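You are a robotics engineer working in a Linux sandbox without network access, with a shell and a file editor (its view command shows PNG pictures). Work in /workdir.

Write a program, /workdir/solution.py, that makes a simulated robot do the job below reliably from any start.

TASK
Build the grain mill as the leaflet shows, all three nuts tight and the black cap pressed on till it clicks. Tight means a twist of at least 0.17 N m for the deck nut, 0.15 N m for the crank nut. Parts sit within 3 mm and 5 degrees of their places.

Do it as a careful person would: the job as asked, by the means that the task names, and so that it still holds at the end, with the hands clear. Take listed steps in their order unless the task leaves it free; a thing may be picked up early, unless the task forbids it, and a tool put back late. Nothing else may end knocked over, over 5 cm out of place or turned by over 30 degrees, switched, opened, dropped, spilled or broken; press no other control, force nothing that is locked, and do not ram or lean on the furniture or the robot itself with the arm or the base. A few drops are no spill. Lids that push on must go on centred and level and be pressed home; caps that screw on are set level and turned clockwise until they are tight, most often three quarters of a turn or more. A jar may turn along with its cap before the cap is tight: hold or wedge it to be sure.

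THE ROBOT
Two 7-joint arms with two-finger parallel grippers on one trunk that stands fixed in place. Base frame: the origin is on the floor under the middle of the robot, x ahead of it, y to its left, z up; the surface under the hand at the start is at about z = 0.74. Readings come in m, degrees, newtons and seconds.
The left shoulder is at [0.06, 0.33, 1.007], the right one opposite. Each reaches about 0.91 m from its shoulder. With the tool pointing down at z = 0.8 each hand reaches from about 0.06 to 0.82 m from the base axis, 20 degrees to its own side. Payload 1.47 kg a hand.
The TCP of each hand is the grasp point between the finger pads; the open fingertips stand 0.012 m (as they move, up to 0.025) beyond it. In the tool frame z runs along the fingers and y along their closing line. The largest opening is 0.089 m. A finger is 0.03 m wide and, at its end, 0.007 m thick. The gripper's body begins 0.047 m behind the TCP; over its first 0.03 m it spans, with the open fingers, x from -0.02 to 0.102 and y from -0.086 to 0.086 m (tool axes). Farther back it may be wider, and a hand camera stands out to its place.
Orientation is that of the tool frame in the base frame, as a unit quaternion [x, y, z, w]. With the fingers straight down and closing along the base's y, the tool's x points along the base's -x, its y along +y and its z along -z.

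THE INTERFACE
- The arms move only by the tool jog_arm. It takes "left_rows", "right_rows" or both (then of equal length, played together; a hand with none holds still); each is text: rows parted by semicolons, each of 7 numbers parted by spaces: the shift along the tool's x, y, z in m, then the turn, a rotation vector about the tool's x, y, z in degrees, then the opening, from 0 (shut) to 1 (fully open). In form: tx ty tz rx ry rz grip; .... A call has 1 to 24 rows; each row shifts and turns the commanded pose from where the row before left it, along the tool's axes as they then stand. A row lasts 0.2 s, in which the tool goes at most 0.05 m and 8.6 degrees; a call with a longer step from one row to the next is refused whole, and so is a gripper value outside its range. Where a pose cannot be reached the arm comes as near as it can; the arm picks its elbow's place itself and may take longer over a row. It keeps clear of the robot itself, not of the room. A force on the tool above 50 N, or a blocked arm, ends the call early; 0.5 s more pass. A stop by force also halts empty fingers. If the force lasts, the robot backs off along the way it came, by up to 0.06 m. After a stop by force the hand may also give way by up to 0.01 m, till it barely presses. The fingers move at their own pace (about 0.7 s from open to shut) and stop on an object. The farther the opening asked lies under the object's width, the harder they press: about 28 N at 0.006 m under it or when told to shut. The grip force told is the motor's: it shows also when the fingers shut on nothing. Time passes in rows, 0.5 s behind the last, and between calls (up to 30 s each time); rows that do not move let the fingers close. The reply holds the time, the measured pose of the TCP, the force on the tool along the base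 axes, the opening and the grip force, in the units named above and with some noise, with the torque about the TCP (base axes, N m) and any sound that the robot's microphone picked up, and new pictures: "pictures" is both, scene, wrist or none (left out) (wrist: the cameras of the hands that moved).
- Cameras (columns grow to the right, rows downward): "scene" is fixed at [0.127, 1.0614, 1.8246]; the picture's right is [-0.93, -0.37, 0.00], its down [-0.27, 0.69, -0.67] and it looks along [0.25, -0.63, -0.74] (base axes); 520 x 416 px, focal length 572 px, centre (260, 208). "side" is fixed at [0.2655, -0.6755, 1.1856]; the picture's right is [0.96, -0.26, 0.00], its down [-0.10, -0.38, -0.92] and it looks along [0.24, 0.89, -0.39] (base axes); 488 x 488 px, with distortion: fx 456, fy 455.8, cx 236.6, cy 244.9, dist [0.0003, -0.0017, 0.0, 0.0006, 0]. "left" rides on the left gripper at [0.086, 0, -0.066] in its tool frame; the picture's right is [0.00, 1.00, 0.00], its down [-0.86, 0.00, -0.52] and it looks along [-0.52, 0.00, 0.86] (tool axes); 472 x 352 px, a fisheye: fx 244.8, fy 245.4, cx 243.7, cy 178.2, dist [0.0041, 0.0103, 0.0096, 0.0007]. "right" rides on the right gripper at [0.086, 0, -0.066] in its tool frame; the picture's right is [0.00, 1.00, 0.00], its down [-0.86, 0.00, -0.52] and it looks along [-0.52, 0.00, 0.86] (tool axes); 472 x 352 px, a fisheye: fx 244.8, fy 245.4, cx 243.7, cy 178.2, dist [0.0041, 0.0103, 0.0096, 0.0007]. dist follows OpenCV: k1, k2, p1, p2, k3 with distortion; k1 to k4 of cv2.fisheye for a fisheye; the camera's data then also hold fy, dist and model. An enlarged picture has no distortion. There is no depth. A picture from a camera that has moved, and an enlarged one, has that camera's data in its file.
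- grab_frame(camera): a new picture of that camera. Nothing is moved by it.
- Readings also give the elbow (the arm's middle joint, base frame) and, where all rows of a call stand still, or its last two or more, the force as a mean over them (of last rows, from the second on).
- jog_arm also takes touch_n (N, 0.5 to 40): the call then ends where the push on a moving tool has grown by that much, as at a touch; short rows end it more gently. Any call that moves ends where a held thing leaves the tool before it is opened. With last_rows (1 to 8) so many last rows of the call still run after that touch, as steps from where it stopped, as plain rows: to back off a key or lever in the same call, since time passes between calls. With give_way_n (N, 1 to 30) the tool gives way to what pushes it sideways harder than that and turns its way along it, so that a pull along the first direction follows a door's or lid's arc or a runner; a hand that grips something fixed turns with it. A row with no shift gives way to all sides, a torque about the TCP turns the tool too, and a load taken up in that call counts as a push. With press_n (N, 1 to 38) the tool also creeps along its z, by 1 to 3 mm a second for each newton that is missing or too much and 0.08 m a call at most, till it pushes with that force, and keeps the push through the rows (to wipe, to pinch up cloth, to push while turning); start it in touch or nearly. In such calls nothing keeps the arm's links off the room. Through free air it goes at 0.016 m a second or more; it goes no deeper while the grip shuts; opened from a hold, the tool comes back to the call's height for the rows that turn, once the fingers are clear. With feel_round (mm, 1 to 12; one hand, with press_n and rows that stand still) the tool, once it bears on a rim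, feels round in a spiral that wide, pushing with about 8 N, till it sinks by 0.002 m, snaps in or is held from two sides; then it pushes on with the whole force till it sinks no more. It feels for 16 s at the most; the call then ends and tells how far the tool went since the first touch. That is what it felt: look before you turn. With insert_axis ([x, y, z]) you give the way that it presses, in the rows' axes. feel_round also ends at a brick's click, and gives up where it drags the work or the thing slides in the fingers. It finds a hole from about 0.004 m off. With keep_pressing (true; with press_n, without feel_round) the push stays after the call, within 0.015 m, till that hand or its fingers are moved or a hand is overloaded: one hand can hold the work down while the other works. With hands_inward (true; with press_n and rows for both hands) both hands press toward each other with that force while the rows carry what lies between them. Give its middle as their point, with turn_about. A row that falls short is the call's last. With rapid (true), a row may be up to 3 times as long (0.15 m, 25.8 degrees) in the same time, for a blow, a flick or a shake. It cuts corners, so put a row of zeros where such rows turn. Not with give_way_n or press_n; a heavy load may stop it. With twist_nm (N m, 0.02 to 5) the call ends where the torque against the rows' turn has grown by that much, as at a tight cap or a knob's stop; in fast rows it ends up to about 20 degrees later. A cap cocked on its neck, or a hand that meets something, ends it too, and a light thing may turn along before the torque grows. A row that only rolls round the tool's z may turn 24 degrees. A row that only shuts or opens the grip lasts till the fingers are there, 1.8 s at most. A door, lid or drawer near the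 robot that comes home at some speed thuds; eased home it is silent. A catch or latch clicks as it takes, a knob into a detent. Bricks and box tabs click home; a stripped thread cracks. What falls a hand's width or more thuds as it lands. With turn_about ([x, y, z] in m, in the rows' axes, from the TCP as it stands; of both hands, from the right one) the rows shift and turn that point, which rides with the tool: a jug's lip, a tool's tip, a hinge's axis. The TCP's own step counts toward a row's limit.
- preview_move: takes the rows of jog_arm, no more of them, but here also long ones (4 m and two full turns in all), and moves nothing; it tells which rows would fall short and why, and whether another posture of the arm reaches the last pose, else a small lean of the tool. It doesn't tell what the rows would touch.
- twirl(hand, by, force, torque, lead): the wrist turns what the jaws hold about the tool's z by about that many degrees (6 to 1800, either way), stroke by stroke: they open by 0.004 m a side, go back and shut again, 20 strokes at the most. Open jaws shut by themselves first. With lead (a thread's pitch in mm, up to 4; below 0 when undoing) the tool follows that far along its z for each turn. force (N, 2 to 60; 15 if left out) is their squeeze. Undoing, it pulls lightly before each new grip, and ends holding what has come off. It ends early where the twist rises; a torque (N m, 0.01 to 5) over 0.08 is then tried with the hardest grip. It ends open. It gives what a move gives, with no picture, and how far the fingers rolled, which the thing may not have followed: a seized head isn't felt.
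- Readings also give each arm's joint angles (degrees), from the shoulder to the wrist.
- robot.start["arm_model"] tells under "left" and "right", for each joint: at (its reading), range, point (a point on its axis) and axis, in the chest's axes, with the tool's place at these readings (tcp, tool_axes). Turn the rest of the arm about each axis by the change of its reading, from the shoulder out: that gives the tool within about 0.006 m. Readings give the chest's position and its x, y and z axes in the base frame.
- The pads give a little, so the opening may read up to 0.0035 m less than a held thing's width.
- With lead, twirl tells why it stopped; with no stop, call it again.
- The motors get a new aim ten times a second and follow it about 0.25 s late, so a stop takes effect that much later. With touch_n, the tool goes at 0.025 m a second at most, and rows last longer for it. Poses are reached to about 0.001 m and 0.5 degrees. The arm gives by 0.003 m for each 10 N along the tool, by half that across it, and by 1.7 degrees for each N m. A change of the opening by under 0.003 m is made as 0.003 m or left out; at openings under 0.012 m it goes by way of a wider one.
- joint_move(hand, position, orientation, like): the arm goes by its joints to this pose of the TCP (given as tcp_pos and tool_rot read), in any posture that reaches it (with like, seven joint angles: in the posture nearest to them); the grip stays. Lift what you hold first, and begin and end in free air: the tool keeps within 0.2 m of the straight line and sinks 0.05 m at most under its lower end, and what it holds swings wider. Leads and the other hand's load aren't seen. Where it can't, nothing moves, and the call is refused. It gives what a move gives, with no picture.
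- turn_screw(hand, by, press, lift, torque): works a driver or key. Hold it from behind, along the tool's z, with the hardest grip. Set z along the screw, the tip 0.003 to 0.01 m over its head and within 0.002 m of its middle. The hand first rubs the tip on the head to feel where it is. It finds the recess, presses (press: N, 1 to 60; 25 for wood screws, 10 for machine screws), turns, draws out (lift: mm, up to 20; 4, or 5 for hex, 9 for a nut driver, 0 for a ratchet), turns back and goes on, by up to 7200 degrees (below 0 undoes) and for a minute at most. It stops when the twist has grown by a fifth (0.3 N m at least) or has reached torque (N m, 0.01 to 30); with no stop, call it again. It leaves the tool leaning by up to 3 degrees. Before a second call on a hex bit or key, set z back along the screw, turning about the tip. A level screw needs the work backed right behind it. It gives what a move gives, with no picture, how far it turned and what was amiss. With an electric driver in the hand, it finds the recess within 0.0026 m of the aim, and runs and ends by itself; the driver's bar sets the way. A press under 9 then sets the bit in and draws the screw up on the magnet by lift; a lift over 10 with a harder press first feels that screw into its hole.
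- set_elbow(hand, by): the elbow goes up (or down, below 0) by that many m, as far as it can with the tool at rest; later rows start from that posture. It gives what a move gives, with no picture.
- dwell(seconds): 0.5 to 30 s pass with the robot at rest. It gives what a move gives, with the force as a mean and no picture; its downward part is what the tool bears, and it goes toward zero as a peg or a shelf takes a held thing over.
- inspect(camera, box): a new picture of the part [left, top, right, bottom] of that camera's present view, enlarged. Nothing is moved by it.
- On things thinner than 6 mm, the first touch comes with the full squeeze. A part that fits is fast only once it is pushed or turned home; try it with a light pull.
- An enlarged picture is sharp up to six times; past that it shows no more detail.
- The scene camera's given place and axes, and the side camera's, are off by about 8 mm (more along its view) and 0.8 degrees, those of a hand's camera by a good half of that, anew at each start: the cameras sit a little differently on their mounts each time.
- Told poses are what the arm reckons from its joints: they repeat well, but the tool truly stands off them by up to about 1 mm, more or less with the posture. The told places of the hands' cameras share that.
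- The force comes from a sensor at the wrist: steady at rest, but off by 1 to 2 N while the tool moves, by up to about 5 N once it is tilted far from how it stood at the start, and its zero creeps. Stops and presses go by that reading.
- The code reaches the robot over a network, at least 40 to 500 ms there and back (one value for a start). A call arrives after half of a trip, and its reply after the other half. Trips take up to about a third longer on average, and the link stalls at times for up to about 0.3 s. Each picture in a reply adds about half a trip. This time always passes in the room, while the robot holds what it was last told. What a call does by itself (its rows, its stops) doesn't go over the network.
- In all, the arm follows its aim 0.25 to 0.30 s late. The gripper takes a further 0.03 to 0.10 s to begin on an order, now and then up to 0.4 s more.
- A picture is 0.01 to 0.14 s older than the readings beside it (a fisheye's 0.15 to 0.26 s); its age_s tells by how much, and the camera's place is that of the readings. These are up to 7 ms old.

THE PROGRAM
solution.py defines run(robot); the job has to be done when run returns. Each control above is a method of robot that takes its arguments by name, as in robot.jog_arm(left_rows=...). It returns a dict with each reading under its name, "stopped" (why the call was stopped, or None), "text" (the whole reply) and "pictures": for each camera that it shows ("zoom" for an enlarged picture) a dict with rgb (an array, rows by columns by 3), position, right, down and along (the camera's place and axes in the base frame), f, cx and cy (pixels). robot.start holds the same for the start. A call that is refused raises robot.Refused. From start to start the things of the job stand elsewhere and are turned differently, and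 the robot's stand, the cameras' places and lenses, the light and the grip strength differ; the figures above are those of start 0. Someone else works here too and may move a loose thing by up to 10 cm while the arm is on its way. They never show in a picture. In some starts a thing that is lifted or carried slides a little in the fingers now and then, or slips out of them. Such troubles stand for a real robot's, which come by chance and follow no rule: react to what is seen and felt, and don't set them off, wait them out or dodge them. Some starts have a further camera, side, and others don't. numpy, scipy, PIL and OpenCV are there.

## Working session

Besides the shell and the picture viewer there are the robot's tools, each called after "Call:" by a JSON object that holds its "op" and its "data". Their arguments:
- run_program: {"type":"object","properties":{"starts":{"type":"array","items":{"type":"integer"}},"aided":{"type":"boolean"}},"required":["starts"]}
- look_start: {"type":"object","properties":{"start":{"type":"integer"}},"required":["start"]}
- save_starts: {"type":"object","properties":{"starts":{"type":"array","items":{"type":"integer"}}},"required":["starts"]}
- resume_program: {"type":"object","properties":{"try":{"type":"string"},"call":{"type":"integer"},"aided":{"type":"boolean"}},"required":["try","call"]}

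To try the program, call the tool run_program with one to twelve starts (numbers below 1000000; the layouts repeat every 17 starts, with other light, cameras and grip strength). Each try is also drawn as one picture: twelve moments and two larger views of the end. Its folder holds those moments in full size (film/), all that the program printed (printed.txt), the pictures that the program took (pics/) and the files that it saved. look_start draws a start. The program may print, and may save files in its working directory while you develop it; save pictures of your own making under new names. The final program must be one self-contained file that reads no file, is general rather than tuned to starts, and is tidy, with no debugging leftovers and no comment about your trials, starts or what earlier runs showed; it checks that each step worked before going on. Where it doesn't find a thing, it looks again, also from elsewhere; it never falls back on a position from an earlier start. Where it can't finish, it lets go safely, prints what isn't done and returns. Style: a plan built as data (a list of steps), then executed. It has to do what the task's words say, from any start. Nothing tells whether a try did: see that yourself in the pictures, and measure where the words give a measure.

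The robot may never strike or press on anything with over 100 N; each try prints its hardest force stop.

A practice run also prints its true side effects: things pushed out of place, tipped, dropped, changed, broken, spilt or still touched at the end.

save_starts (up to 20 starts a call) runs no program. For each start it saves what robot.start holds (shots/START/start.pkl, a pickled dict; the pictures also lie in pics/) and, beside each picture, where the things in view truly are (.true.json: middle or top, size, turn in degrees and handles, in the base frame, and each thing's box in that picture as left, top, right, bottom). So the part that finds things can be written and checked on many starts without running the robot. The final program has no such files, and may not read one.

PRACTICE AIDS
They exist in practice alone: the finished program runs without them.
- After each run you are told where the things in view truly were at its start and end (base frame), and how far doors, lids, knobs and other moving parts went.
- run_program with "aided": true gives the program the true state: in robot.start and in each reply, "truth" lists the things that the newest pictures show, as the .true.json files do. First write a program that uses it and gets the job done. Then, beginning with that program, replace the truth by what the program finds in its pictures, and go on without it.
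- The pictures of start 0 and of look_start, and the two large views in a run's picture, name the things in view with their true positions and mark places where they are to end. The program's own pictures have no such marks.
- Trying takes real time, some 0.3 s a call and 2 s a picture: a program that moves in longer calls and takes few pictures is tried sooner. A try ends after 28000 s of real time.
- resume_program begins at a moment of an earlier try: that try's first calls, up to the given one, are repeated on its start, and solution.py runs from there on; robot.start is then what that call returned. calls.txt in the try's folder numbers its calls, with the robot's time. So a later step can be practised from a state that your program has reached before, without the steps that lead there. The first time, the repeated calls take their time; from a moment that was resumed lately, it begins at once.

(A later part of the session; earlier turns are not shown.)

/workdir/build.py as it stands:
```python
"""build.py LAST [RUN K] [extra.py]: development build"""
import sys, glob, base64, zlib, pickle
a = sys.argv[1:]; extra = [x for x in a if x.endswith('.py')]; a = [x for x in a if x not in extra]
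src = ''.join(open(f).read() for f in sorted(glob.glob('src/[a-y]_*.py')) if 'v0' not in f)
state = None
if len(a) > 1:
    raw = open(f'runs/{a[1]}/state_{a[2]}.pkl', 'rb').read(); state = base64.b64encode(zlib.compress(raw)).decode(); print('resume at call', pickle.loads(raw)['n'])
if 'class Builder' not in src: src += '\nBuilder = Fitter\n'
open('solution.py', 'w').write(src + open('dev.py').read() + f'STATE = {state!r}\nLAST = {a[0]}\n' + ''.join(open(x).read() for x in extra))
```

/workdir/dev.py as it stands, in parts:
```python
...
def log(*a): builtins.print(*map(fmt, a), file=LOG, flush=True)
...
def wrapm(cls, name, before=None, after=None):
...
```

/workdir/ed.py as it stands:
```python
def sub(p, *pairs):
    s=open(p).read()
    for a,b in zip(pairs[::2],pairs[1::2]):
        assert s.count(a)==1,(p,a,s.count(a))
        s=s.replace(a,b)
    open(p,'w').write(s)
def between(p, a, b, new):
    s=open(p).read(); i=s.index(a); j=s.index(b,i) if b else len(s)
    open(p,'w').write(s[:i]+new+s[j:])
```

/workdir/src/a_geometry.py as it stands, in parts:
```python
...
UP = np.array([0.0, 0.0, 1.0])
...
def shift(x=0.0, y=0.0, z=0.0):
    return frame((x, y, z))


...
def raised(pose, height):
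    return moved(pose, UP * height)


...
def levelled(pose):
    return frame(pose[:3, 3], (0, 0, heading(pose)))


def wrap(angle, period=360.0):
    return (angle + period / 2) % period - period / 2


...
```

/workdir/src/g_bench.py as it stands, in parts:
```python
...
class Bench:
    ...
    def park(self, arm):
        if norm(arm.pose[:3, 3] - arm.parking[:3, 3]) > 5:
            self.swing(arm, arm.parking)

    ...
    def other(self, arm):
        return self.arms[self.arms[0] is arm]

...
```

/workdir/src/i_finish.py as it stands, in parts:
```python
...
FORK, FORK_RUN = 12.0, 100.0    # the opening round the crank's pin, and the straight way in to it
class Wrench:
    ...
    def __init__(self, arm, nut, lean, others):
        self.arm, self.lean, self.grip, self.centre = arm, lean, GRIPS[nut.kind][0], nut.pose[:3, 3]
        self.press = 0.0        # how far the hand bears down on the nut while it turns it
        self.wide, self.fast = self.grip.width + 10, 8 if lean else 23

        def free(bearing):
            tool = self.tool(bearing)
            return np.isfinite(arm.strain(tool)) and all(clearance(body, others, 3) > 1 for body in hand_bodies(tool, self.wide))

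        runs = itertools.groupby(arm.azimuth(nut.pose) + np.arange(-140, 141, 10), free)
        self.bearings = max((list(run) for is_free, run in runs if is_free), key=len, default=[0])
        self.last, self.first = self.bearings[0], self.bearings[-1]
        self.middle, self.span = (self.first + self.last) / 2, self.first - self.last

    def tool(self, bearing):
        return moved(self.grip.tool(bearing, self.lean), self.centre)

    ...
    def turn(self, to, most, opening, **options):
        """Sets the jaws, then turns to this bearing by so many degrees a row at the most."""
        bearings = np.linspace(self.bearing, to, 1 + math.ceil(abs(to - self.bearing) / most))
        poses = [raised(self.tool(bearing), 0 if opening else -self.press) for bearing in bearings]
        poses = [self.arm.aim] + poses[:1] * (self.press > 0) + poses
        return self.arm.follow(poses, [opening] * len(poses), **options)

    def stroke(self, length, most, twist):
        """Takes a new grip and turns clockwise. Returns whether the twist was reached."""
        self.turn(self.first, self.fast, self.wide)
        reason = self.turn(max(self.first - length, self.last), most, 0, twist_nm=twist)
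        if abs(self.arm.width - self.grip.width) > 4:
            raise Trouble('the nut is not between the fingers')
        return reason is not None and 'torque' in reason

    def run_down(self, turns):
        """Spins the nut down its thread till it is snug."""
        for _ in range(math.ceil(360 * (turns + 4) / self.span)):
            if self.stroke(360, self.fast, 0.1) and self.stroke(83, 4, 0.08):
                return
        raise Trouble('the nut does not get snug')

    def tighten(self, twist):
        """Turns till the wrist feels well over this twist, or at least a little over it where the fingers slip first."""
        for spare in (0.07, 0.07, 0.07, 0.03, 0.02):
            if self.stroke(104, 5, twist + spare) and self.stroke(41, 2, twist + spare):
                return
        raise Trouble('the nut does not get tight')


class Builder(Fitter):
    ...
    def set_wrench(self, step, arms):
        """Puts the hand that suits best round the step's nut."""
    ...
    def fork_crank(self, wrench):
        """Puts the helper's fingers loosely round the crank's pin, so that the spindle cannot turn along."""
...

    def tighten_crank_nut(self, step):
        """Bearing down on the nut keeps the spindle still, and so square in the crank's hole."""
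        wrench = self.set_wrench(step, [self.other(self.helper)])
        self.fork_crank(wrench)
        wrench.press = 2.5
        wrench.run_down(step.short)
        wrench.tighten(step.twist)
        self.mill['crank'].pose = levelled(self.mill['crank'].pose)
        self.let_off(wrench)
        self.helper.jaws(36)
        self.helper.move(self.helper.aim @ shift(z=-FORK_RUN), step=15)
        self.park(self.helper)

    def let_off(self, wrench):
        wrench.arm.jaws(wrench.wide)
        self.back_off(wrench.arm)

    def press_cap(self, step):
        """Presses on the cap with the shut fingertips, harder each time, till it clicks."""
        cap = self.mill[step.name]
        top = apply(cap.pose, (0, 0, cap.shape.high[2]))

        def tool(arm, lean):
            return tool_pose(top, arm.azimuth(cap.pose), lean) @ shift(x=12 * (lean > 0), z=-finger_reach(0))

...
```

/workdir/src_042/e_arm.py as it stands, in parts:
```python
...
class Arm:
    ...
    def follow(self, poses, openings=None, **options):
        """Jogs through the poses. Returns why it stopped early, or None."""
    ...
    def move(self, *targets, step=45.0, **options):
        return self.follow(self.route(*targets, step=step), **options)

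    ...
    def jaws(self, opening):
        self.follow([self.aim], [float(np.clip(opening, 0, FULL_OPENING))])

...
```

```bash
cd /workdir && cat src/g_bench.py src/b_parts.py
```

```text
# ----------------------------------------------------------------------------
# What is where, and the ways between
# ----------------------------------------------------------------------------

TABLE_BODY = Shape([Box((250, 1100), 900, (TABLE - 50, TABLE))], pitch=500), np.eye(4)
SWING_HEIGHT = TABLE + 300
TABLE_SPOTS = [(480, 490), (730, 490), (730, 200), (480, 200), (480, -380), (730, -380), (730, -90), (480, -90)]


@dataclass(eq=False)
class Thing:
    kind: str
    pose: np.ndarray
    origin: np.ndarray = None   # where it was taken up
    bad_holds: tuple = ()       # poses of the tool, in its frame, in which taking it went wrong

    @property
    def shape(self):
        return SHAPES[self.kind]

    @property
    def body(self):
        return self.shape, self.pose

    @property
    def middle(self):
        return apply(self.pose, self.shape.middle)

    @property
    def fallen(self):
        return tilt(self.pose) > 45

    @property
    def grips(self):
        if self.fallen:
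            return [min(RIGHTINGS[self.kind], key=lambda righting: abs(righting.tipped - tilt(self.pose)))]
        return GRIPS[self.kind]


def standing(pose):
    return frame((*pose[:2, 3], TABLE), (0, 0, heading(pose)))


class Bench:
    """The things on the table, the mill as far as it is built, and the two arms."""

    def __init__(self, robot):
        self.arms = [Arm(robot, side) for side in ('left', 'right')]
        self.loose, self.mill, self.walls = [], {}, []
        self.missing = []       # things as they were thought to be, when a close look did not find them

    def bodies(self, but=None):
        return [thing.body for thing in (*self.loose, *self.mill.values()) if thing is not but]

    def obstacles(self, but=None):
        return self.bodies(but) + self.walls

    def stock(self, kind):
        """The loose things of this kind, the nearest first."""
        return sorted((thing for thing in self.loose if thing.kind == kind), key=lambda thing: thing.pose[0, 3])

    # Ways

    def gap(self, arm, tool, opening, reach=12.0):
        """The least gap between the hand, with what it holds, and all else."""
        bodies = hand_bodies(tool, opening)
        if arm.held:
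            bodies.append((arm.held.shape, tool @ arm.in_hand))
        other = self.other(arm)
        others = self.obstacles() + hand_bodies(other.pose, other.opening) + [TABLE_BODY]
        return min(clearance(body, others, reach) for body in bodies)

    def travel(self, arm, target, opening=None):
        """Goes up as far as needed, across, and down to the target."""
        opening = arm.opening if opening is None else opening
        arm.aim = start = arm.pose
        room = 22 if arm.held else 15

        def gap(pose):
            return self.gap(arm, pose, max(opening, arm.opening), room + 1)

        ends = [(pose[:3, 3], gap(pose) - 1) for pose in (start, target)]
        tight = min(3, *(least for _, least in ends))

        def wanted(pose):
            return min(room, *(least + 0.2 * norm((pose[:3, 3] - place)[:2]) for place, least in ends))

        for height in np.arange(max(start[2, 3], target[2, 3]), TABLE + 500, 25):
            corners = [raised(pose, height - pose[2, 3]) for pose in (start, target)]
            across = [arm.within_reach(pose) for pose in corners[:1] + arm.line(*corners, step=30)]
            up, down = arm.line(start, across[0], step=30), arm.line(across[-1], target, step=30)
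            if all(gap(pose) >= wanted(pose) for pose in across) and all(gap(pose) >= tight for pose in up + down):
                break
        else:
            raise Trouble('no free way for the hand')
        poses = arm.route(*up, *across[1:], *down, target)
        reason = arm.follow(poses, [opening] * len(poses))
        if reason:
            raise Trouble(f'the arm was stopped on its way: {reason}')

    def swing(self, arm, target):
        """Goes by the joints, high over everything, to above the target. That brings the elbow back up."""
        def high(pose):
            return arm.within_reach(raised(pose, max(SWING_HEIGHT - pose[2, 3], 0)))

        if arm.pose[2, 3] < SWING_HEIGHT - 10:
            self.travel(arm, high(arm.pose))
        arm.unwind(arm.stretched(high(target)))

    def park(self, arm):
        if norm(arm.pose[:3, 3] - arm.parking[:3, 3]) > 5:
            self.swing(arm, arm.parking)

    def withdraw(self):
        for arm in self.arms:
            self.park(arm)

    def take_turn(self, arm):
        """Gets the other arm out of this one's way."""
        self.park(self.other(arm))

    def get_ready(self, arm, target):
        """Gets the other arm out of the way, and this one into a plain posture for the target."""
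        self.take_turn(arm)
        if arm.joints[1] < 0 or not -15 < arm.joints[2] < 60:
            self.swing(arm, target)

    def head_for(self, arm, target, opening=None):
        self.get_ready(arm, target)
        self.travel(arm, target, opening)

    def other(self, arm):
        return self.arms[self.arms[0] is arm]

    def nearer_arm(self, point):
        return self.arms[int(point[1] < 0)]

    # The first look round

    def overview(self, arm, spot, distance=450.0):
        """A picture of the table round this spot, from high above."""
        point = np.array([*spot, TABLE])
        far = norm((point - arm.shoulder)[:2]) > 560
        self.head_for(arm, arm.within_reach(arm.pose_to_see(point, 0, 30 if far else 15, distance, 14)), arm.widest)
        camera = arm.pose @ arm.mount
        square = apply(inverse(camera), point) + 0.445 * distance * np.array([(1, 0, 0), (-1, 0, 0), (0, 1, 0), (0, -1, 0)])
        return arm.picture(apply(camera, square))

    def survey(self):
        """Looks the table over, finds the base, calibrates both hand cameras on it and finds the parts."""
        views, self.mill = [], {}
        self.withdraw()
        for spot in TABLE_SPOTS:
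            arm = self.nearer_arm(spot)
            views.append((arm, self.overview(arm, spot)))
        masks = [paint_masks(view) for _, view in views]
        self.walls = [slab for (_, view), mask in zip(views, masks) for slab in leaflets(view, mask)]
        seen = [sighting for (_, view), mask in zip(views, masks) for sighting in sightings('base', view, mask)]
        if not seen:
            raise Trouble('the base is nowhere to be seen')
        self.mill['base'] = Thing('base', standing(max(seen, key=lambda sighting: sighting.score).pose))
        for arm in reversed(self.arms):
            self.calibrate(arm)
        for arm, view in views:
            view.pose = view.tool @ arm.mount
        self.adopt([sighting for (_, view), mask in zip(views, masks) for kind in STOCK
                    for sighting in sightings(kind, view, mask)], STOCK)

    def calibrate(self, arm):
        """Views the base from four sides, to learn how the camera sits and which way round the base stands."""
        self.take_turn(arm)
        base = self.mill['base']
        views, fits = [], {quarter: [] for quarter in FOURFOLD}
        for turn, lean in ((-100, 0), (-45, 25), (45, 25), (100, 0)):
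            def cost(choice):
                off_turn, off_lean, above = choice
                tool = arm.pose_to_see(base.middle, arm.azimuth(base.pose) + turn + off_turn, lean + off_lean, 280, above)
                return arm.strain(tool) + abs(off_turn) / 40 + abs(off_lean) / 15 + abs(above - 8) / 20 \
                    + 10 * (tool[2, 3] < TABLE + 195), tool
            choices = itertools.product((-30, -15, 0, 15, 30), (-20, -10, 0, 10, 20, 30), (0, 8, 16))
            self.travel(arm, min(map(cost, choices), key=lambda entry: entry[0])[1])
            view = arm.picture(apply(base.pose, 1.1 * base.shape.corners))
            pose, score = best_shift(*base.body, view, grid(25, 1.2), 3)
            if score > 0.4:
                views.append(view)
                for quarter, found in fits.items():
                    found.append(fit_edges(base.shape, pose @ spin(z=quarter), view, belief([10, 10, 10, 2, 2, 3]),
                                           widths=(6, 5, 4, 3, 2, 1.5, 1, 1)))
        if len(views) < 3:
            raise Trouble('the base is not where it was seen')
        quarter = max(fits, key=lambda quarter: sum(fit.support for fit in fits[quarter]))
        error, pose = solve_mount(views, fits[quarter], base.pose @ spin(z=quarter))
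        arm.mount, base.pose = arm.mount @ error, standing(pose)

    def search(self, kind):
        """Looks for a thing of this kind: where it was last, and then all over the table."""
        last = next((thing.middle for thing in reversed(self.missing) if thing.kind == kind), self.mill['base'].middle)[:2]
        sought, angles = HOLDERS.get(kind, kind), [0] + [righting.tipped for righting in RIGHTINGS.get(kind, ())]
        self.loose = [thing for thing in self.loose if HOLDERS.get(thing.kind, thing.kind) != sought]
        if sought == 'rack':
            sought = list(RACK_LOADS)[sum(part.kind in HOLDERS for part in self.mill.values())]
        for spot in [last] + sorted(TABLE_SPOTS, key=lambda spot: norm(spot - last)):
            view = self.overview(self.nearer_arm(spot), spot)
            masks = paint_masks(view)
            self.adopt([sighting for tipped in angles for sighting in sightings(sought, view, masks, tipped)
                        if not self.disproved(sighting)], {sought: 1})
            if self.stock(kind):
                return
        self.missing.clear()
        raise Trouble(f'the {kind} is nowhere to be seen')

    def disproved(self, sighting):
        return any(thing.kind == sighting.kind and norm(thing.pose[:3, 3] - sighting.pose[:3, 3]) < 4
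                   and abs(tilt(thing.pose) - tilt(sighting.pose)) < 45 for thing in self.missing)

    def adopt(self, seen, wanted):
        """Takes the best sightings as things, so many of each kind as wanted. Those far from the base count for less."""
        wanted = dict(wanted)

        def worth(sighting):
            away = norm(sighting.pose[:2, 3] - self.mill['base'].pose[:2, 3])
            return sighting.score * math.exp(-(max(away - 400, 0) / 250) ** 2) - 0.3

        seen = sorted((sighting for sighting in seen if worth(sighting) > 0), key=worth, reverse=True)
        for sighting in sorted(best_together(seen, wanted, worth), key=worth, reverse=True) + seen:
            body = SHAPES[sighting.kind], sighting.pose
            if wanted.get(sighting.kind) and not any(overlap(body, other) for other in self.bodies()):
                wanted[sighting.kind] -= 1
                self.loose += [Thing(kind, sighting.pose @ frame(at))
                               for kind, at in MADE_OF.get(sighting.kind, [(sighting.kind, (0, 0, 0))])]


# ----------------------------------------------------------------------------
# The kit and the gripper, in millimetres. A part's origin is in its underside.
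# ----------------------------------------------------------------------------

def base_shape():
    """Plate, grooved posts and studs; the drawer's side is -y."""
    z = (17, 93)
    solids = [Box(74.7, 74.7, (0, 17))]
    for s in (-1, 1):
        inner, groove, outer = (38.1 * s, 43.6 * s), (43.6 * s, 52.5 * s), (52.5 * s, 58 * s)
        solids += [Box(inner, (-58, -38.1), z), Box(groove, (-58, -43.6), z), Box(outer, (-58, -38.1), z),
                   Box(inner, (38.1, 43.6), z), Box(outer, (38.1, 43.6), z),
                   Box((43.6 * s, 58 * s), (43.6, 52.5), z), Box((38.1 * s, 58 * s), (52.5, 58), z),
                   *lathe((93, 3), (116, 3), (117, 2), x=48 * s, y=48 * s)]
    return Shape(solids, pitch=2.0)


def panel_boxes(notched, y=0.0, z=0.0):
    faces = (y - 3.9, y + 3.9)
    if not notched:
        return [Box(42.8, faces, (z, z + 73.8))]
    return [Box(8.55, faces, (z, z + 38.4))] + [Box((8.55 * s, 42.8 * s), faces, (z, z + 73.8)) for s in (-1, 1)]


def bridge_shape():
    solids = [Cone(0, 19.9, 11)]
    for s in (-1, 1):
        solids += [Box((8.5 * s, 43.3 * s), 10.55, (0, 11.5)), Box((43.3 * s, 51.7 * s), 7.55, (3.9, 11.5))]
    return Shape(solids, [Cone(2, 29, 4.3), Cone(18.9, 19.9, 4.3, 5.3)], pitch=1.2)


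def hopper_shape():
    return Shape(lathe((0, 20), (7.2, 20), (36.2, 47), (44, 47)),
                 lathe((0, 17.2), (7.2, 17.2), (36.2, 43.5), (44, 43.5))
                 + [Cone(-20, 70, 17.1), Cone(22, 70, 30), Cone(31, 70, 38.2), Cone(36.3, 70, 43.4)],
                 [Cone(36, 44, 13.5)] + [Box((12 * s, 45 * s), 4, (39, 44)) for s in (-1, 1)], bore(36, 44, 9.35, 1.0))


def nut_shape(height, radius):
    return Shape([Cone(0, height, radius), Cone(1.2, height - 1.2, radius + 0.3)], bore(0, height, 3.4, 0.65), pitch=0.7)


SHAPES = {
    'base': base_shape(),
    'plain panel': Shape(panel_boxes(False)),
    'notched panel': Shape(panel_boxes(True)),
    'drawer': Shape([Box(36.5, (-41, -33.3), (0, 71.8)), Box(36, (-33.3, 56.7), (0, 29.4)), Box(5, (-56.3, -41), (19, 29))],
                    [Box(31.2, (-33.3, 52), (3.7, 29.4)), Box(31.2, (-33.3, 52), (3.7, 40))]),
    'bridge': bridge_shape(),
    'spindle': Shape([Cone(0, 18, 4), Cone(18, 21, 8), Box(3.88, 3.88, (21, 109.5)),
                      *lathe((109.5, 2.9), (121, 2.9), (122, 2))], pitch=1.0),
    'gap ring': Shape([Cone(0, 7, 10.5)], bore(0, 7, 6.08, 0.7), pitch=0.7),
    'cone burr': Shape([Cone(0, 21, 17.5, 11.05)], square_hole(0, 21, 4.45), pitch=0.7),
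    'deck': Shape([Box(60.1, 60.1, (0, 12))], bore(0, 12, 24.4) + bore(0, 12, 3.55, x=48, y=48) + bore(0, 12, 3.55, x=-48, y=-48)),
    'ring burr': Shape(lathe((0, 23.45), (18, 23.45), (18, 29), (27, 29)),
                       lathe((-9, 18.8), (0, 18.8), (12, 16.8), (18, 16.8), (18, 21), (26, 21), (27, 22), (36, 22))
                       + [Cone(-20, 50, 16.7), Cone(18.1, 50, 20.9)],
                       pitch=1.0),
    'deck nut': nut_shape(12, 10.95),
    'hopper': hopper_shape(),
    'sleeve': Shape([Cone(0, 50, 8.95)], bore(0, 50, 6.03, 0.7), pitch=0.8),
    'crank': Shape([Cone(0, 12, 11.2), Box((9, 66), 5.85, (1.8, 9.8)), Cone(0, 12, 8.9, x=72.3),
                    *lathe((12, 3.47), (51.3, 3.47), (52, 2.8), x=72.3)], square_hole(0, 12, 4.45), pitch=1.0),
    'crank nut': nut_shape(11, 12.45),
    'crank grip': Shape(lathe((0, 9), (8, 12.5), (22, 12.5), (30, 9)), bore(0, 30, 3.8, 0.8), pitch=0.8),
    'cap': Shape(lathe((0, 8), (11, 8), (14, 5)), pitch=0.6),
    'rack': Shape([Box(34.8, (y0, y1), (0, 19.2)) for y0, y1 in ((-52, -40.5), (-31.5, -4.5), (4.5, 31.5), (40.5, 52))]
                  + [Box(34.8, 52, (0, 6))]),
    'stand': Shape([Cone(0, 20, 24)], [Cone(5, 29, 4.4)], pitch=1.0),
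}
RACK_LOADS = {'full rack': (-36, 0, 36), 'rack with two': (-36, 36), 'rack with one': (36,)}     # the plain panel is at 0
SHAPES.update({name: Shape(SHAPES['rack'].solids + [box for y in slots for box in panel_boxes(y != 0, y, 6)], pitch=2.5)
               for name, slots in RACK_LOADS.items()})

FULL_OPENING = 89.0
PAD_HALF_WIDTH = 16.0


def finger_reach(opening):
    """How far the fingertips stand beyond the TCP: they swing on 55 mm links."""
    return math.sqrt(55 ** 2 - (35.5 - (FULL_OPENING - opening) / 2) ** 2) - 29.7


@functools.lru_cache(maxsize=None)
def finger_shape(opening):
    tip, face = finger_reach(opening), opening / 2
    solids = [Box(26, 51, (-80, -46))]
    for s in (-1, 1):
        def across(y0, y1):
            return (face + y0) * s, (face + y1) * s
        solids += [Box(PAD_HALF_WIDTH, across(0, 6.8), (tip - 41.5, tip)),
                   Box(9.5, across(6.8, 12.3), (tip - 41.5, tip - 7.5)),
                   Box(14, across(2.5, 19), (tip - 62, tip - 41.5)),
                   Box(11, across(19, 33), (tip - 72, tip - 47)),
                   Box(8, (45 * s, (62 + 0.3 * opening) * s), (tip - 100, tip - 57)),
                   Box(15, (12 * s, (face + 14) * s), (-52, tip - 56))]
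    return Shape(solids, pitch=3.0)


HAND_BODY = Shape([Box(32, 49, (-115, -80)), Box(39, 44, (-160, -115)), Box(50, 50, (-270, -160)),
                   Box((-57, -32), 17, (-124, -81)), Box((74, 110), 14, (-94, -58)),
                   Box((55, 84), 7, (-113, -82)), Box((32, 55), 7, (-132, -102))], pitch=4.0)


def hand_bodies(tool, opening):
    return [(finger_shape(round(opening)), tool), (HAND_BODY, tool)]
```

```bash
cd /workdir && python - <<'E'
from ed import *
p='src/i_finish.py'
sub(p,
"""        self.press = 0.0        # how far the hand bears down on the nut while it turns it
""", "",
"""        poses = [raised(self.tool(bearing), 0 if opening else -self.press) for bearing in bearings]
        poses = [self.arm.aim] + poses[:1] * (self.press > 0) + poses
""", """        poses = [self.arm.aim] + [self.tool(bearing) for bearing in bearings]
""",
"""    def tighten(self, twist):
""", """    def undo(self, angle):
        self.turn(max(self.first - angle, self.last), self.fast, self.wide)
        self.turn(self.first, 10, 0)

    def tighten(self, twist):
""",
"(0.07, 0.07, 0.07, 0.03, 0.02)", "(0.07, 0.07, 0.07, 0.07, 0.03, 0.02)")
between(p, "    def tighten_crank_nut", "    def let_off", '''    def tighten_crank_nut(self, step):
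        """The nut drags the spindle askew in the crank's square hole. Undoing it a little brings the spindle back,
        and a light load on the crank's end then keeps it there."""
        helper = self.helper
        wrench = self.set_wrench(step, [self.other(helper)])
        self.fork_crank(wrench)
        forked = helper.aim
        wrench.run_down(step.short)
        wrench.undo(100)
        helper.move(raised(forked, -16), step=1.5, touch_n=1.5)
        helper.aim = helper.pose
        helper.follow([helper.aim] * 6, press_n=2, insert_axis=(-helper.pose[2, :3]).tolist(), keep_pressing=True)
        wrench.tighten(step.twist)
        self.mill['crank'].pose = levelled(self.mill['crank'].pose)
        self.let_off(wrench)
        helper.aim = helper.pose
        helper.move(forked)
        helper.jaws(36)
        helper.move(forked @ shift(z=-FORK_RUN), step=15)
        self.park(helper)

''')
E
cat >> dev.py <<'E'
wrapm(Wrench, 'undo', lambda s, a: yaws2(s.arm, 'snug'), lambda s, *a: yaws2(s.arm, 'undone'))
def yaws2(arm, tag):
    T = {t['name']: t for t in arm.robot.grab_frame(camera='scene').get('truth', [])}
    if 'square spindle' in T and 'mill crank' in T: log('  TWIST', tag, '%.0f' % wrap(T['mill crank']['yaw'] - T['square spindle']['yaw'], 90))
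E
python build.py 16 042_start13 15; cat stats.py; cat lg.sh
```

```text
resume at call 610
"""stats.py RUN: lower calls per step, troubles"""
import sys,glob,re,collections
T=collections.defaultdict(dict); S=[]
for f in sorted(glob.glob(f'runs/{sys.argv[1]}_start*/log.txt'),key=lambda f:int(re.search(r'start(\d+)',f)[1])):
    s=re.search(r'start(\d+)',f)[1]; S.append(s); step=None
    for l in open(f):
        if l.startswith('STEP'): step=re.match(r'STEP -?\d+ (.*) #',l)[1]; T[step][s]=[0,'']
        elif step and ' lower to' in l: T[step][s][0]+=1
        elif step and l.startswith('TROUBLE'): T[step][s][1]+='!'
print('%-15s'%'',*['%5s'%s for s in S])
for k,v in T.items(): print('%-15s'%k,*['%5s'%(str(v[s][0])+v[s][1][:3] if s in v else '') for s in S])
#!/bin/bash
# lg.sh RUN [from-step-regex]: condensed log
sed -n "/${2:-STEP}/,\$p" runs/$1/log.txt | grep -v -e crept | sed 's/; the commanded pose is now the measured one//; s/-0\.0/0/g; s/0\.0\b/0/g; s/ joints .*//' | cut -c1-150 | awk '/ stroke /{n++; if(n%8!=1 && prev!~/stopped/) {prev=$0; next}} {print; prev=$0}'
```

Call:
{"op": "resume_program", "data": {"try": "runs/042_start13", "call": 610, "aided": true}}

```text
start 13: the program ran to its end; ended at 1172 s after 82 calls; force stops 0; side effects: none; picture: runs/046_start13/film.png
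truly, at the start (base frame, m): mill base middle [0.663, 0.154, 0.798], turned -89.0 degrees; notched side panel middle [0.731, 0.444, 0.783], turned -97.0 degrees; plain back panel middle [0.767, 0.44, 0.783], turned -97.0 degrees; notched side panel middle [0.803, 0.436, 0.783], turned -97.0 degrees; meal drawer middle [0.631, 0.331, 0.776], turned -39.0 degrees; spindle bridge middle [0.812, 0.562, 0.75], turned -116.0 degrees; square spindle middle [0.636, -0.046, 0.806], turned -93.0 degrees; gap ring middle [0.445, -0.081, 0.743], turned -5.0 degrees; cone burr middle [0.56, -0.121, 0.75], turned -113.0 degrees; bearing sleeve middle [0.501, 0.024, 0.765], turned 171.0 degrees; mill deck middle [0.482, 0.571, 0.752], turned -134.0 degrees; ring burr middle [0.558, -0.191, 0.753], turned 6.0 degrees; copper hopper middle [0.778, -0.155, 0.762], turned -115.0 degrees; mill crank middle [0.382, -0.121, 0.766], turned -104.0 degrees; crank grip middle [0.473, 0.341, 0.755], turned -78.0 degrees; deck nut middle [0.545, 0.181, 0.746], turned -102.0 degrees
truly, at the end (base frame, m): mill base middle [0.663, 0.154, 0.798], turned -89.0 degrees; notched side panel middle [0.663, 0.202, 0.795], turned -179.0 degrees; notched side panel middle [0.664, 0.106, 0.795], turned -179.0 degrees; meal drawer middle [0.65, 0.154, 0.794], turned -90.0 degrees; spindle bridge middle [0.664, 0.155, 0.803], turned 91.0 degrees; square spindle middle [0.664, 0.153, 0.857], turned -102.0 degrees; cone burr middle [0.663, 0.154, 0.834], turned -101.0 degrees; bearing sleeve middle [0.664, 0.152, 0.87], turned -165.0 degrees; mill deck middle [0.663, 0.153, 0.839], turned 91.0 degrees; ring burr middle [0.664, 0.153, 0.84], turned -25.0 degrees; copper hopper middle [0.664, 0.152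, 0.869], turned -92.0 degrees; mill crank middle [0.659, 0.116, 0.919], turned -97.0 degrees; crank grip middle [0.473, 0.341, 0.755], turned -78.0 degrees; deck nut middle [0.712, 0.107, 0.851], turned -173.0 degrees; deck nut middle [0.614, 0.201, 0.851], turned -62.0 degrees; crank nut middle [0.664, 0.151, 0.912], turned 155.0 degrees
```

```bash
cd /workdir && grep -E "TWIST|YAWS|TROUBLE|stroke|stopped" runs/046_start13/log.txt | cut -c1-160 | tail -32
```

```text
  YAWS forked square spindle -92.0 cone burr -94.0 copper hopper -89.0 mill crank -94.0
  #652 stroke 15 b -156 F [-0.2 1.5 -0.8] T [-10.0 18.0 1.0] w 24.90 j7 -123.00
  #654 stroke 15 b -156 F [0.3 0.9 -1.2] T [-13.0 3.0 3.0] w 25.50 j7 -122.90
  #656 stroke 15 b -156 F [1.2 1.4 -1.1] T [-8.0 1.0 3.0] w 26.10 j7 -122.90
  #658 stroke 15 b -156 F [-0.4 1.3 -0.7] T [-6.0 13.0 1.0] w 24.90 j7 -122.80
  #660 stroke 15 b -156 F [0.4 0.9 -1.0] T [-13.0 2.0 2.0] w 25.50 j7 -122.60
  #662 stroke 15 b -156 F [0.1 1.3 -1.5] T [-14.0 12.0 2.0] w 26.10 j7 -122.90
  #664 stroke 15 b -156 F [-0.3 1.0 -1.8] T [-9.0 11.0 1.0] w 25.50 j7 -123.00
   #666 jog_arm stopped in row 14 (left hand): the torque grew by the amount asked; the commanded pose is now the measured one
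  #666 stroke 15 b -121 F [0.4 0.5 -1.2] T [-20.0 -9.0 0.0] w 24.90 j7 -89.90
   #668 jog_arm stopped in row 5 (left hand): the torque grew by the amount asked; the commanded pose is now the measured one
  #668 stroke 23 b 118 F [0.1 0.7 -0.7] T [-15.0 1.0 1.0] w 25.50 j7 134.60
  TWIST snug 6
  TWIST undone 3
  #676 stroke 23 b 20 F [0.6 -1.1 -1.0] T [-23.0 0.0 9.0] w 24.90 j7 41.20
   #678 jog_arm stopped in row 11 (left hand): the torque grew by the amount asked; the commanded pose is now the measured one
  #678 stroke 23 b 84 F [0.5 0.5 -1.1] T [-18.0 -2.0 9.0] w 25.20 j7 102.80
   #680 jog_arm stopped in row 9 (left hand): the torque grew by the amount asked; the commanded pose is now the measured one
  #680 stroke 23 b 114 F [0.4 0.5 -1.2] T [-16.0 0.0 8.0] w 24.90 j7 129.80
  YAWS tight square spindle -102.0 cone burr -101.0 copper hopper -92.0 mill crank -97.0
```

```bash
cd /workdir && cat > x1.py <<'E'
def tw(s):
    T = {t['name']: t for t in s.arms[0].robot.grab_frame(camera='scene')['truth']}
    return '%.0f' % wrap(T['mill crank']['yaw'] - T['square spindle']['yaw'], 90)
def tighten_crank_nut(self, step):
    w = self.set_wrench(step, [self.other(self.helper)]); h = self.helper
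    self.fork_crank(w); home = h.aim
    def back(angle, speed):
        w.turn(w.first - angle, w.fast, w.wide); w.turn(w.first, speed, 0)
    def load(n):
        h.move(raised(h.aim, -16), step=1.5, touch_n=1.5); h.aim = h.pose
        h.follow([h.aim] * 6, press_n=n, insert_axis=[float(v) for v in h.pose[:3, :3].T @ -UP], keep_pressing=True)
    def unload():
        w.arm.jaws(w.wide); h.aim = h.pose; h.move(home)
    w.run_down(step.short); log('  TW snug', tw(self), 'span', w.span)
    for angle, speed, n, length, fast in ((100, 5, 3, 160, 8), (100, 5, 3, 160, 8), (140, 10, 3, 200, 10), (140, 10, 3, 200, 10), (140, 10, 4, 104, 5), (140, 10, 2, 200, 10)):
        out = [f'undo {angle}/{speed} load {n} stroke {length}/{fast}:']
        back(angle, speed); out.append('undone ' + tw(self)); load(n); out.append('loaded ' + tw(self))
        for _ in range(4):
            r = w.stroke(length, fast, 0.22); out.append(f'{"T" if r else "-"}{w.first - w.bearing:.0f} ' + tw(self))
            if r:
                r = w.stroke(41, 2, 0.22); out.append(f'{"C" if r else "c"}{w.first - w.bearing:.0f} ' + tw(self))
                if r: break
        unload(); log('  TW', *out, 'end', tw(self))
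    raise SystemError
Builder.tighten_crank_nut = tighten_crank_nut
E
python build.py 16 042_start13 15 x1.py
```

```text
resume at call 610
```

Call:
{"op": "resume_program", "data": {"try": "runs/042_start13", "call": 610, "aided": true}}

```text
start 13: the program ran to its end; ended at 1298 s after 155 calls; force stops 0; side effects: none; picture: runs/047_start13/film.png
truly, at the start (base frame, m): mill base middle [0.663, 0.154, 0.798], turned -89.0 degrees; notched side panel middle [0.731, 0.444, 0.783], turned -97.0 degrees; plain back panel middle [0.767, 0.44, 0.783], turned -97.0 degrees; notched side panel middle [0.803, 0.436, 0.783], turned -97.0 degrees; meal drawer middle [0.631, 0.331, 0.776], turned -39.0 degrees; spindle bridge middle [0.812, 0.562, 0.75], turned -116.0 degrees; square spindle middle [0.636, -0.046, 0.806], turned -93.0 degrees; gap ring middle [0.445, -0.081, 0.743], turned -5.0 degrees; cone burr middle [0.56, -0.121, 0.75], turned -113.0 degrees; bearing sleeve middle [0.501, 0.024, 0.765], turned 171.0 degrees; mill deck middle [0.482, 0.571, 0.752], turned -134.0 degrees; ring burr middle [0.558, -0.191, 0.753], turned 6.0 degrees; copper hopper middle [0.778, -0.155, 0.762], turned -115.0 degrees; mill crank middle [0.382, -0.121, 0.766], turned -104.0 degrees; crank grip middle [0.473, 0.341, 0.755], turned -78.0 degrees; deck nut middle [0.545, 0.181, 0.746], turned -102.0 degrees
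truly, at the end (base frame, m): mill base middle [0.663, 0.154, 0.798], turned -89.0 degrees; notched side panel middle [0.663, 0.202, 0.795], turned -179.0 degrees; notched side panel middle [0.664, 0.106, 0.795], turned -179.0 degrees; meal drawer middle [0.65, 0.154, 0.794], turned -90.0 degrees; spindle bridge middle [0.664, 0.155, 0.803], turned 91.0 degrees; square spindle middle [0.664, 0.153, 0.857], turned -96.0 degrees; cone burr middle [0.663, 0.154, 0.834], turned -96.0 degrees; bearing sleeve middle [0.663, 0.153, 0.87], turned -155.0 degrees; mill deck middle [0.663, 0.153, 0.839], turned 91.0 degrees; ring burr middle [0.663, 0.153, 0.84], turned -24.0 degrees; copper hopper middle [0.663, 0.152, 0.869], turned -84.0 degrees; mill crank middle [0.659, 0.116, 0.919], turned -98.0 degrees; crank grip middle [0.473, 0.341, 0.755], turned -78.0 degrees; deck nut middle [0.712, 0.107, 0.851], turned -173.0 degrees; deck nut middle [0.614, 0.201, 0.851], turned -62.0 degrees; crank nut middle [0.663, 0.15, 0.912], turned 161.0 degrees
FAILED SystemError()
```

```bash
cd /workdir && grep -E "TW |YAWS|TROUBLE" runs/047_start13/log.txt | cut -c1-200 | tail -32
```

```text
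  YAWS forked square spindle -92.0 cone burr -94.0 copper hopper -89.0 mill crank -94.0
  TW snug 6 span 280.00
  TW undo 100/5 load 3 stroke 160/8: undone 0 loaded 0 T142 0 C6 0 end 1
  TW undo 100/5 load 3 stroke 160/8: undone 0 loaded 0 T99 0 C10 0 end 0
  TW undo 140/10 load 3 stroke 200/10: undone -3 loaded -3 T107 -1 C37 -2 end -2
  TW undo 140/10 load 3 stroke 200/10: undone -4 loaded -3 T106 -2 C38 -1 end -1
  TW undo 140/10 load 4 stroke 104/5: undone -4 loaded -3 -104 -1 T4 -1 C36 -1 end -1
  TW undo 140/10 load 2 stroke 200/10: undone -3 loaded -3 T144 -2 C4 -2 end -2
TROUBLE FAILED SystemError()
```

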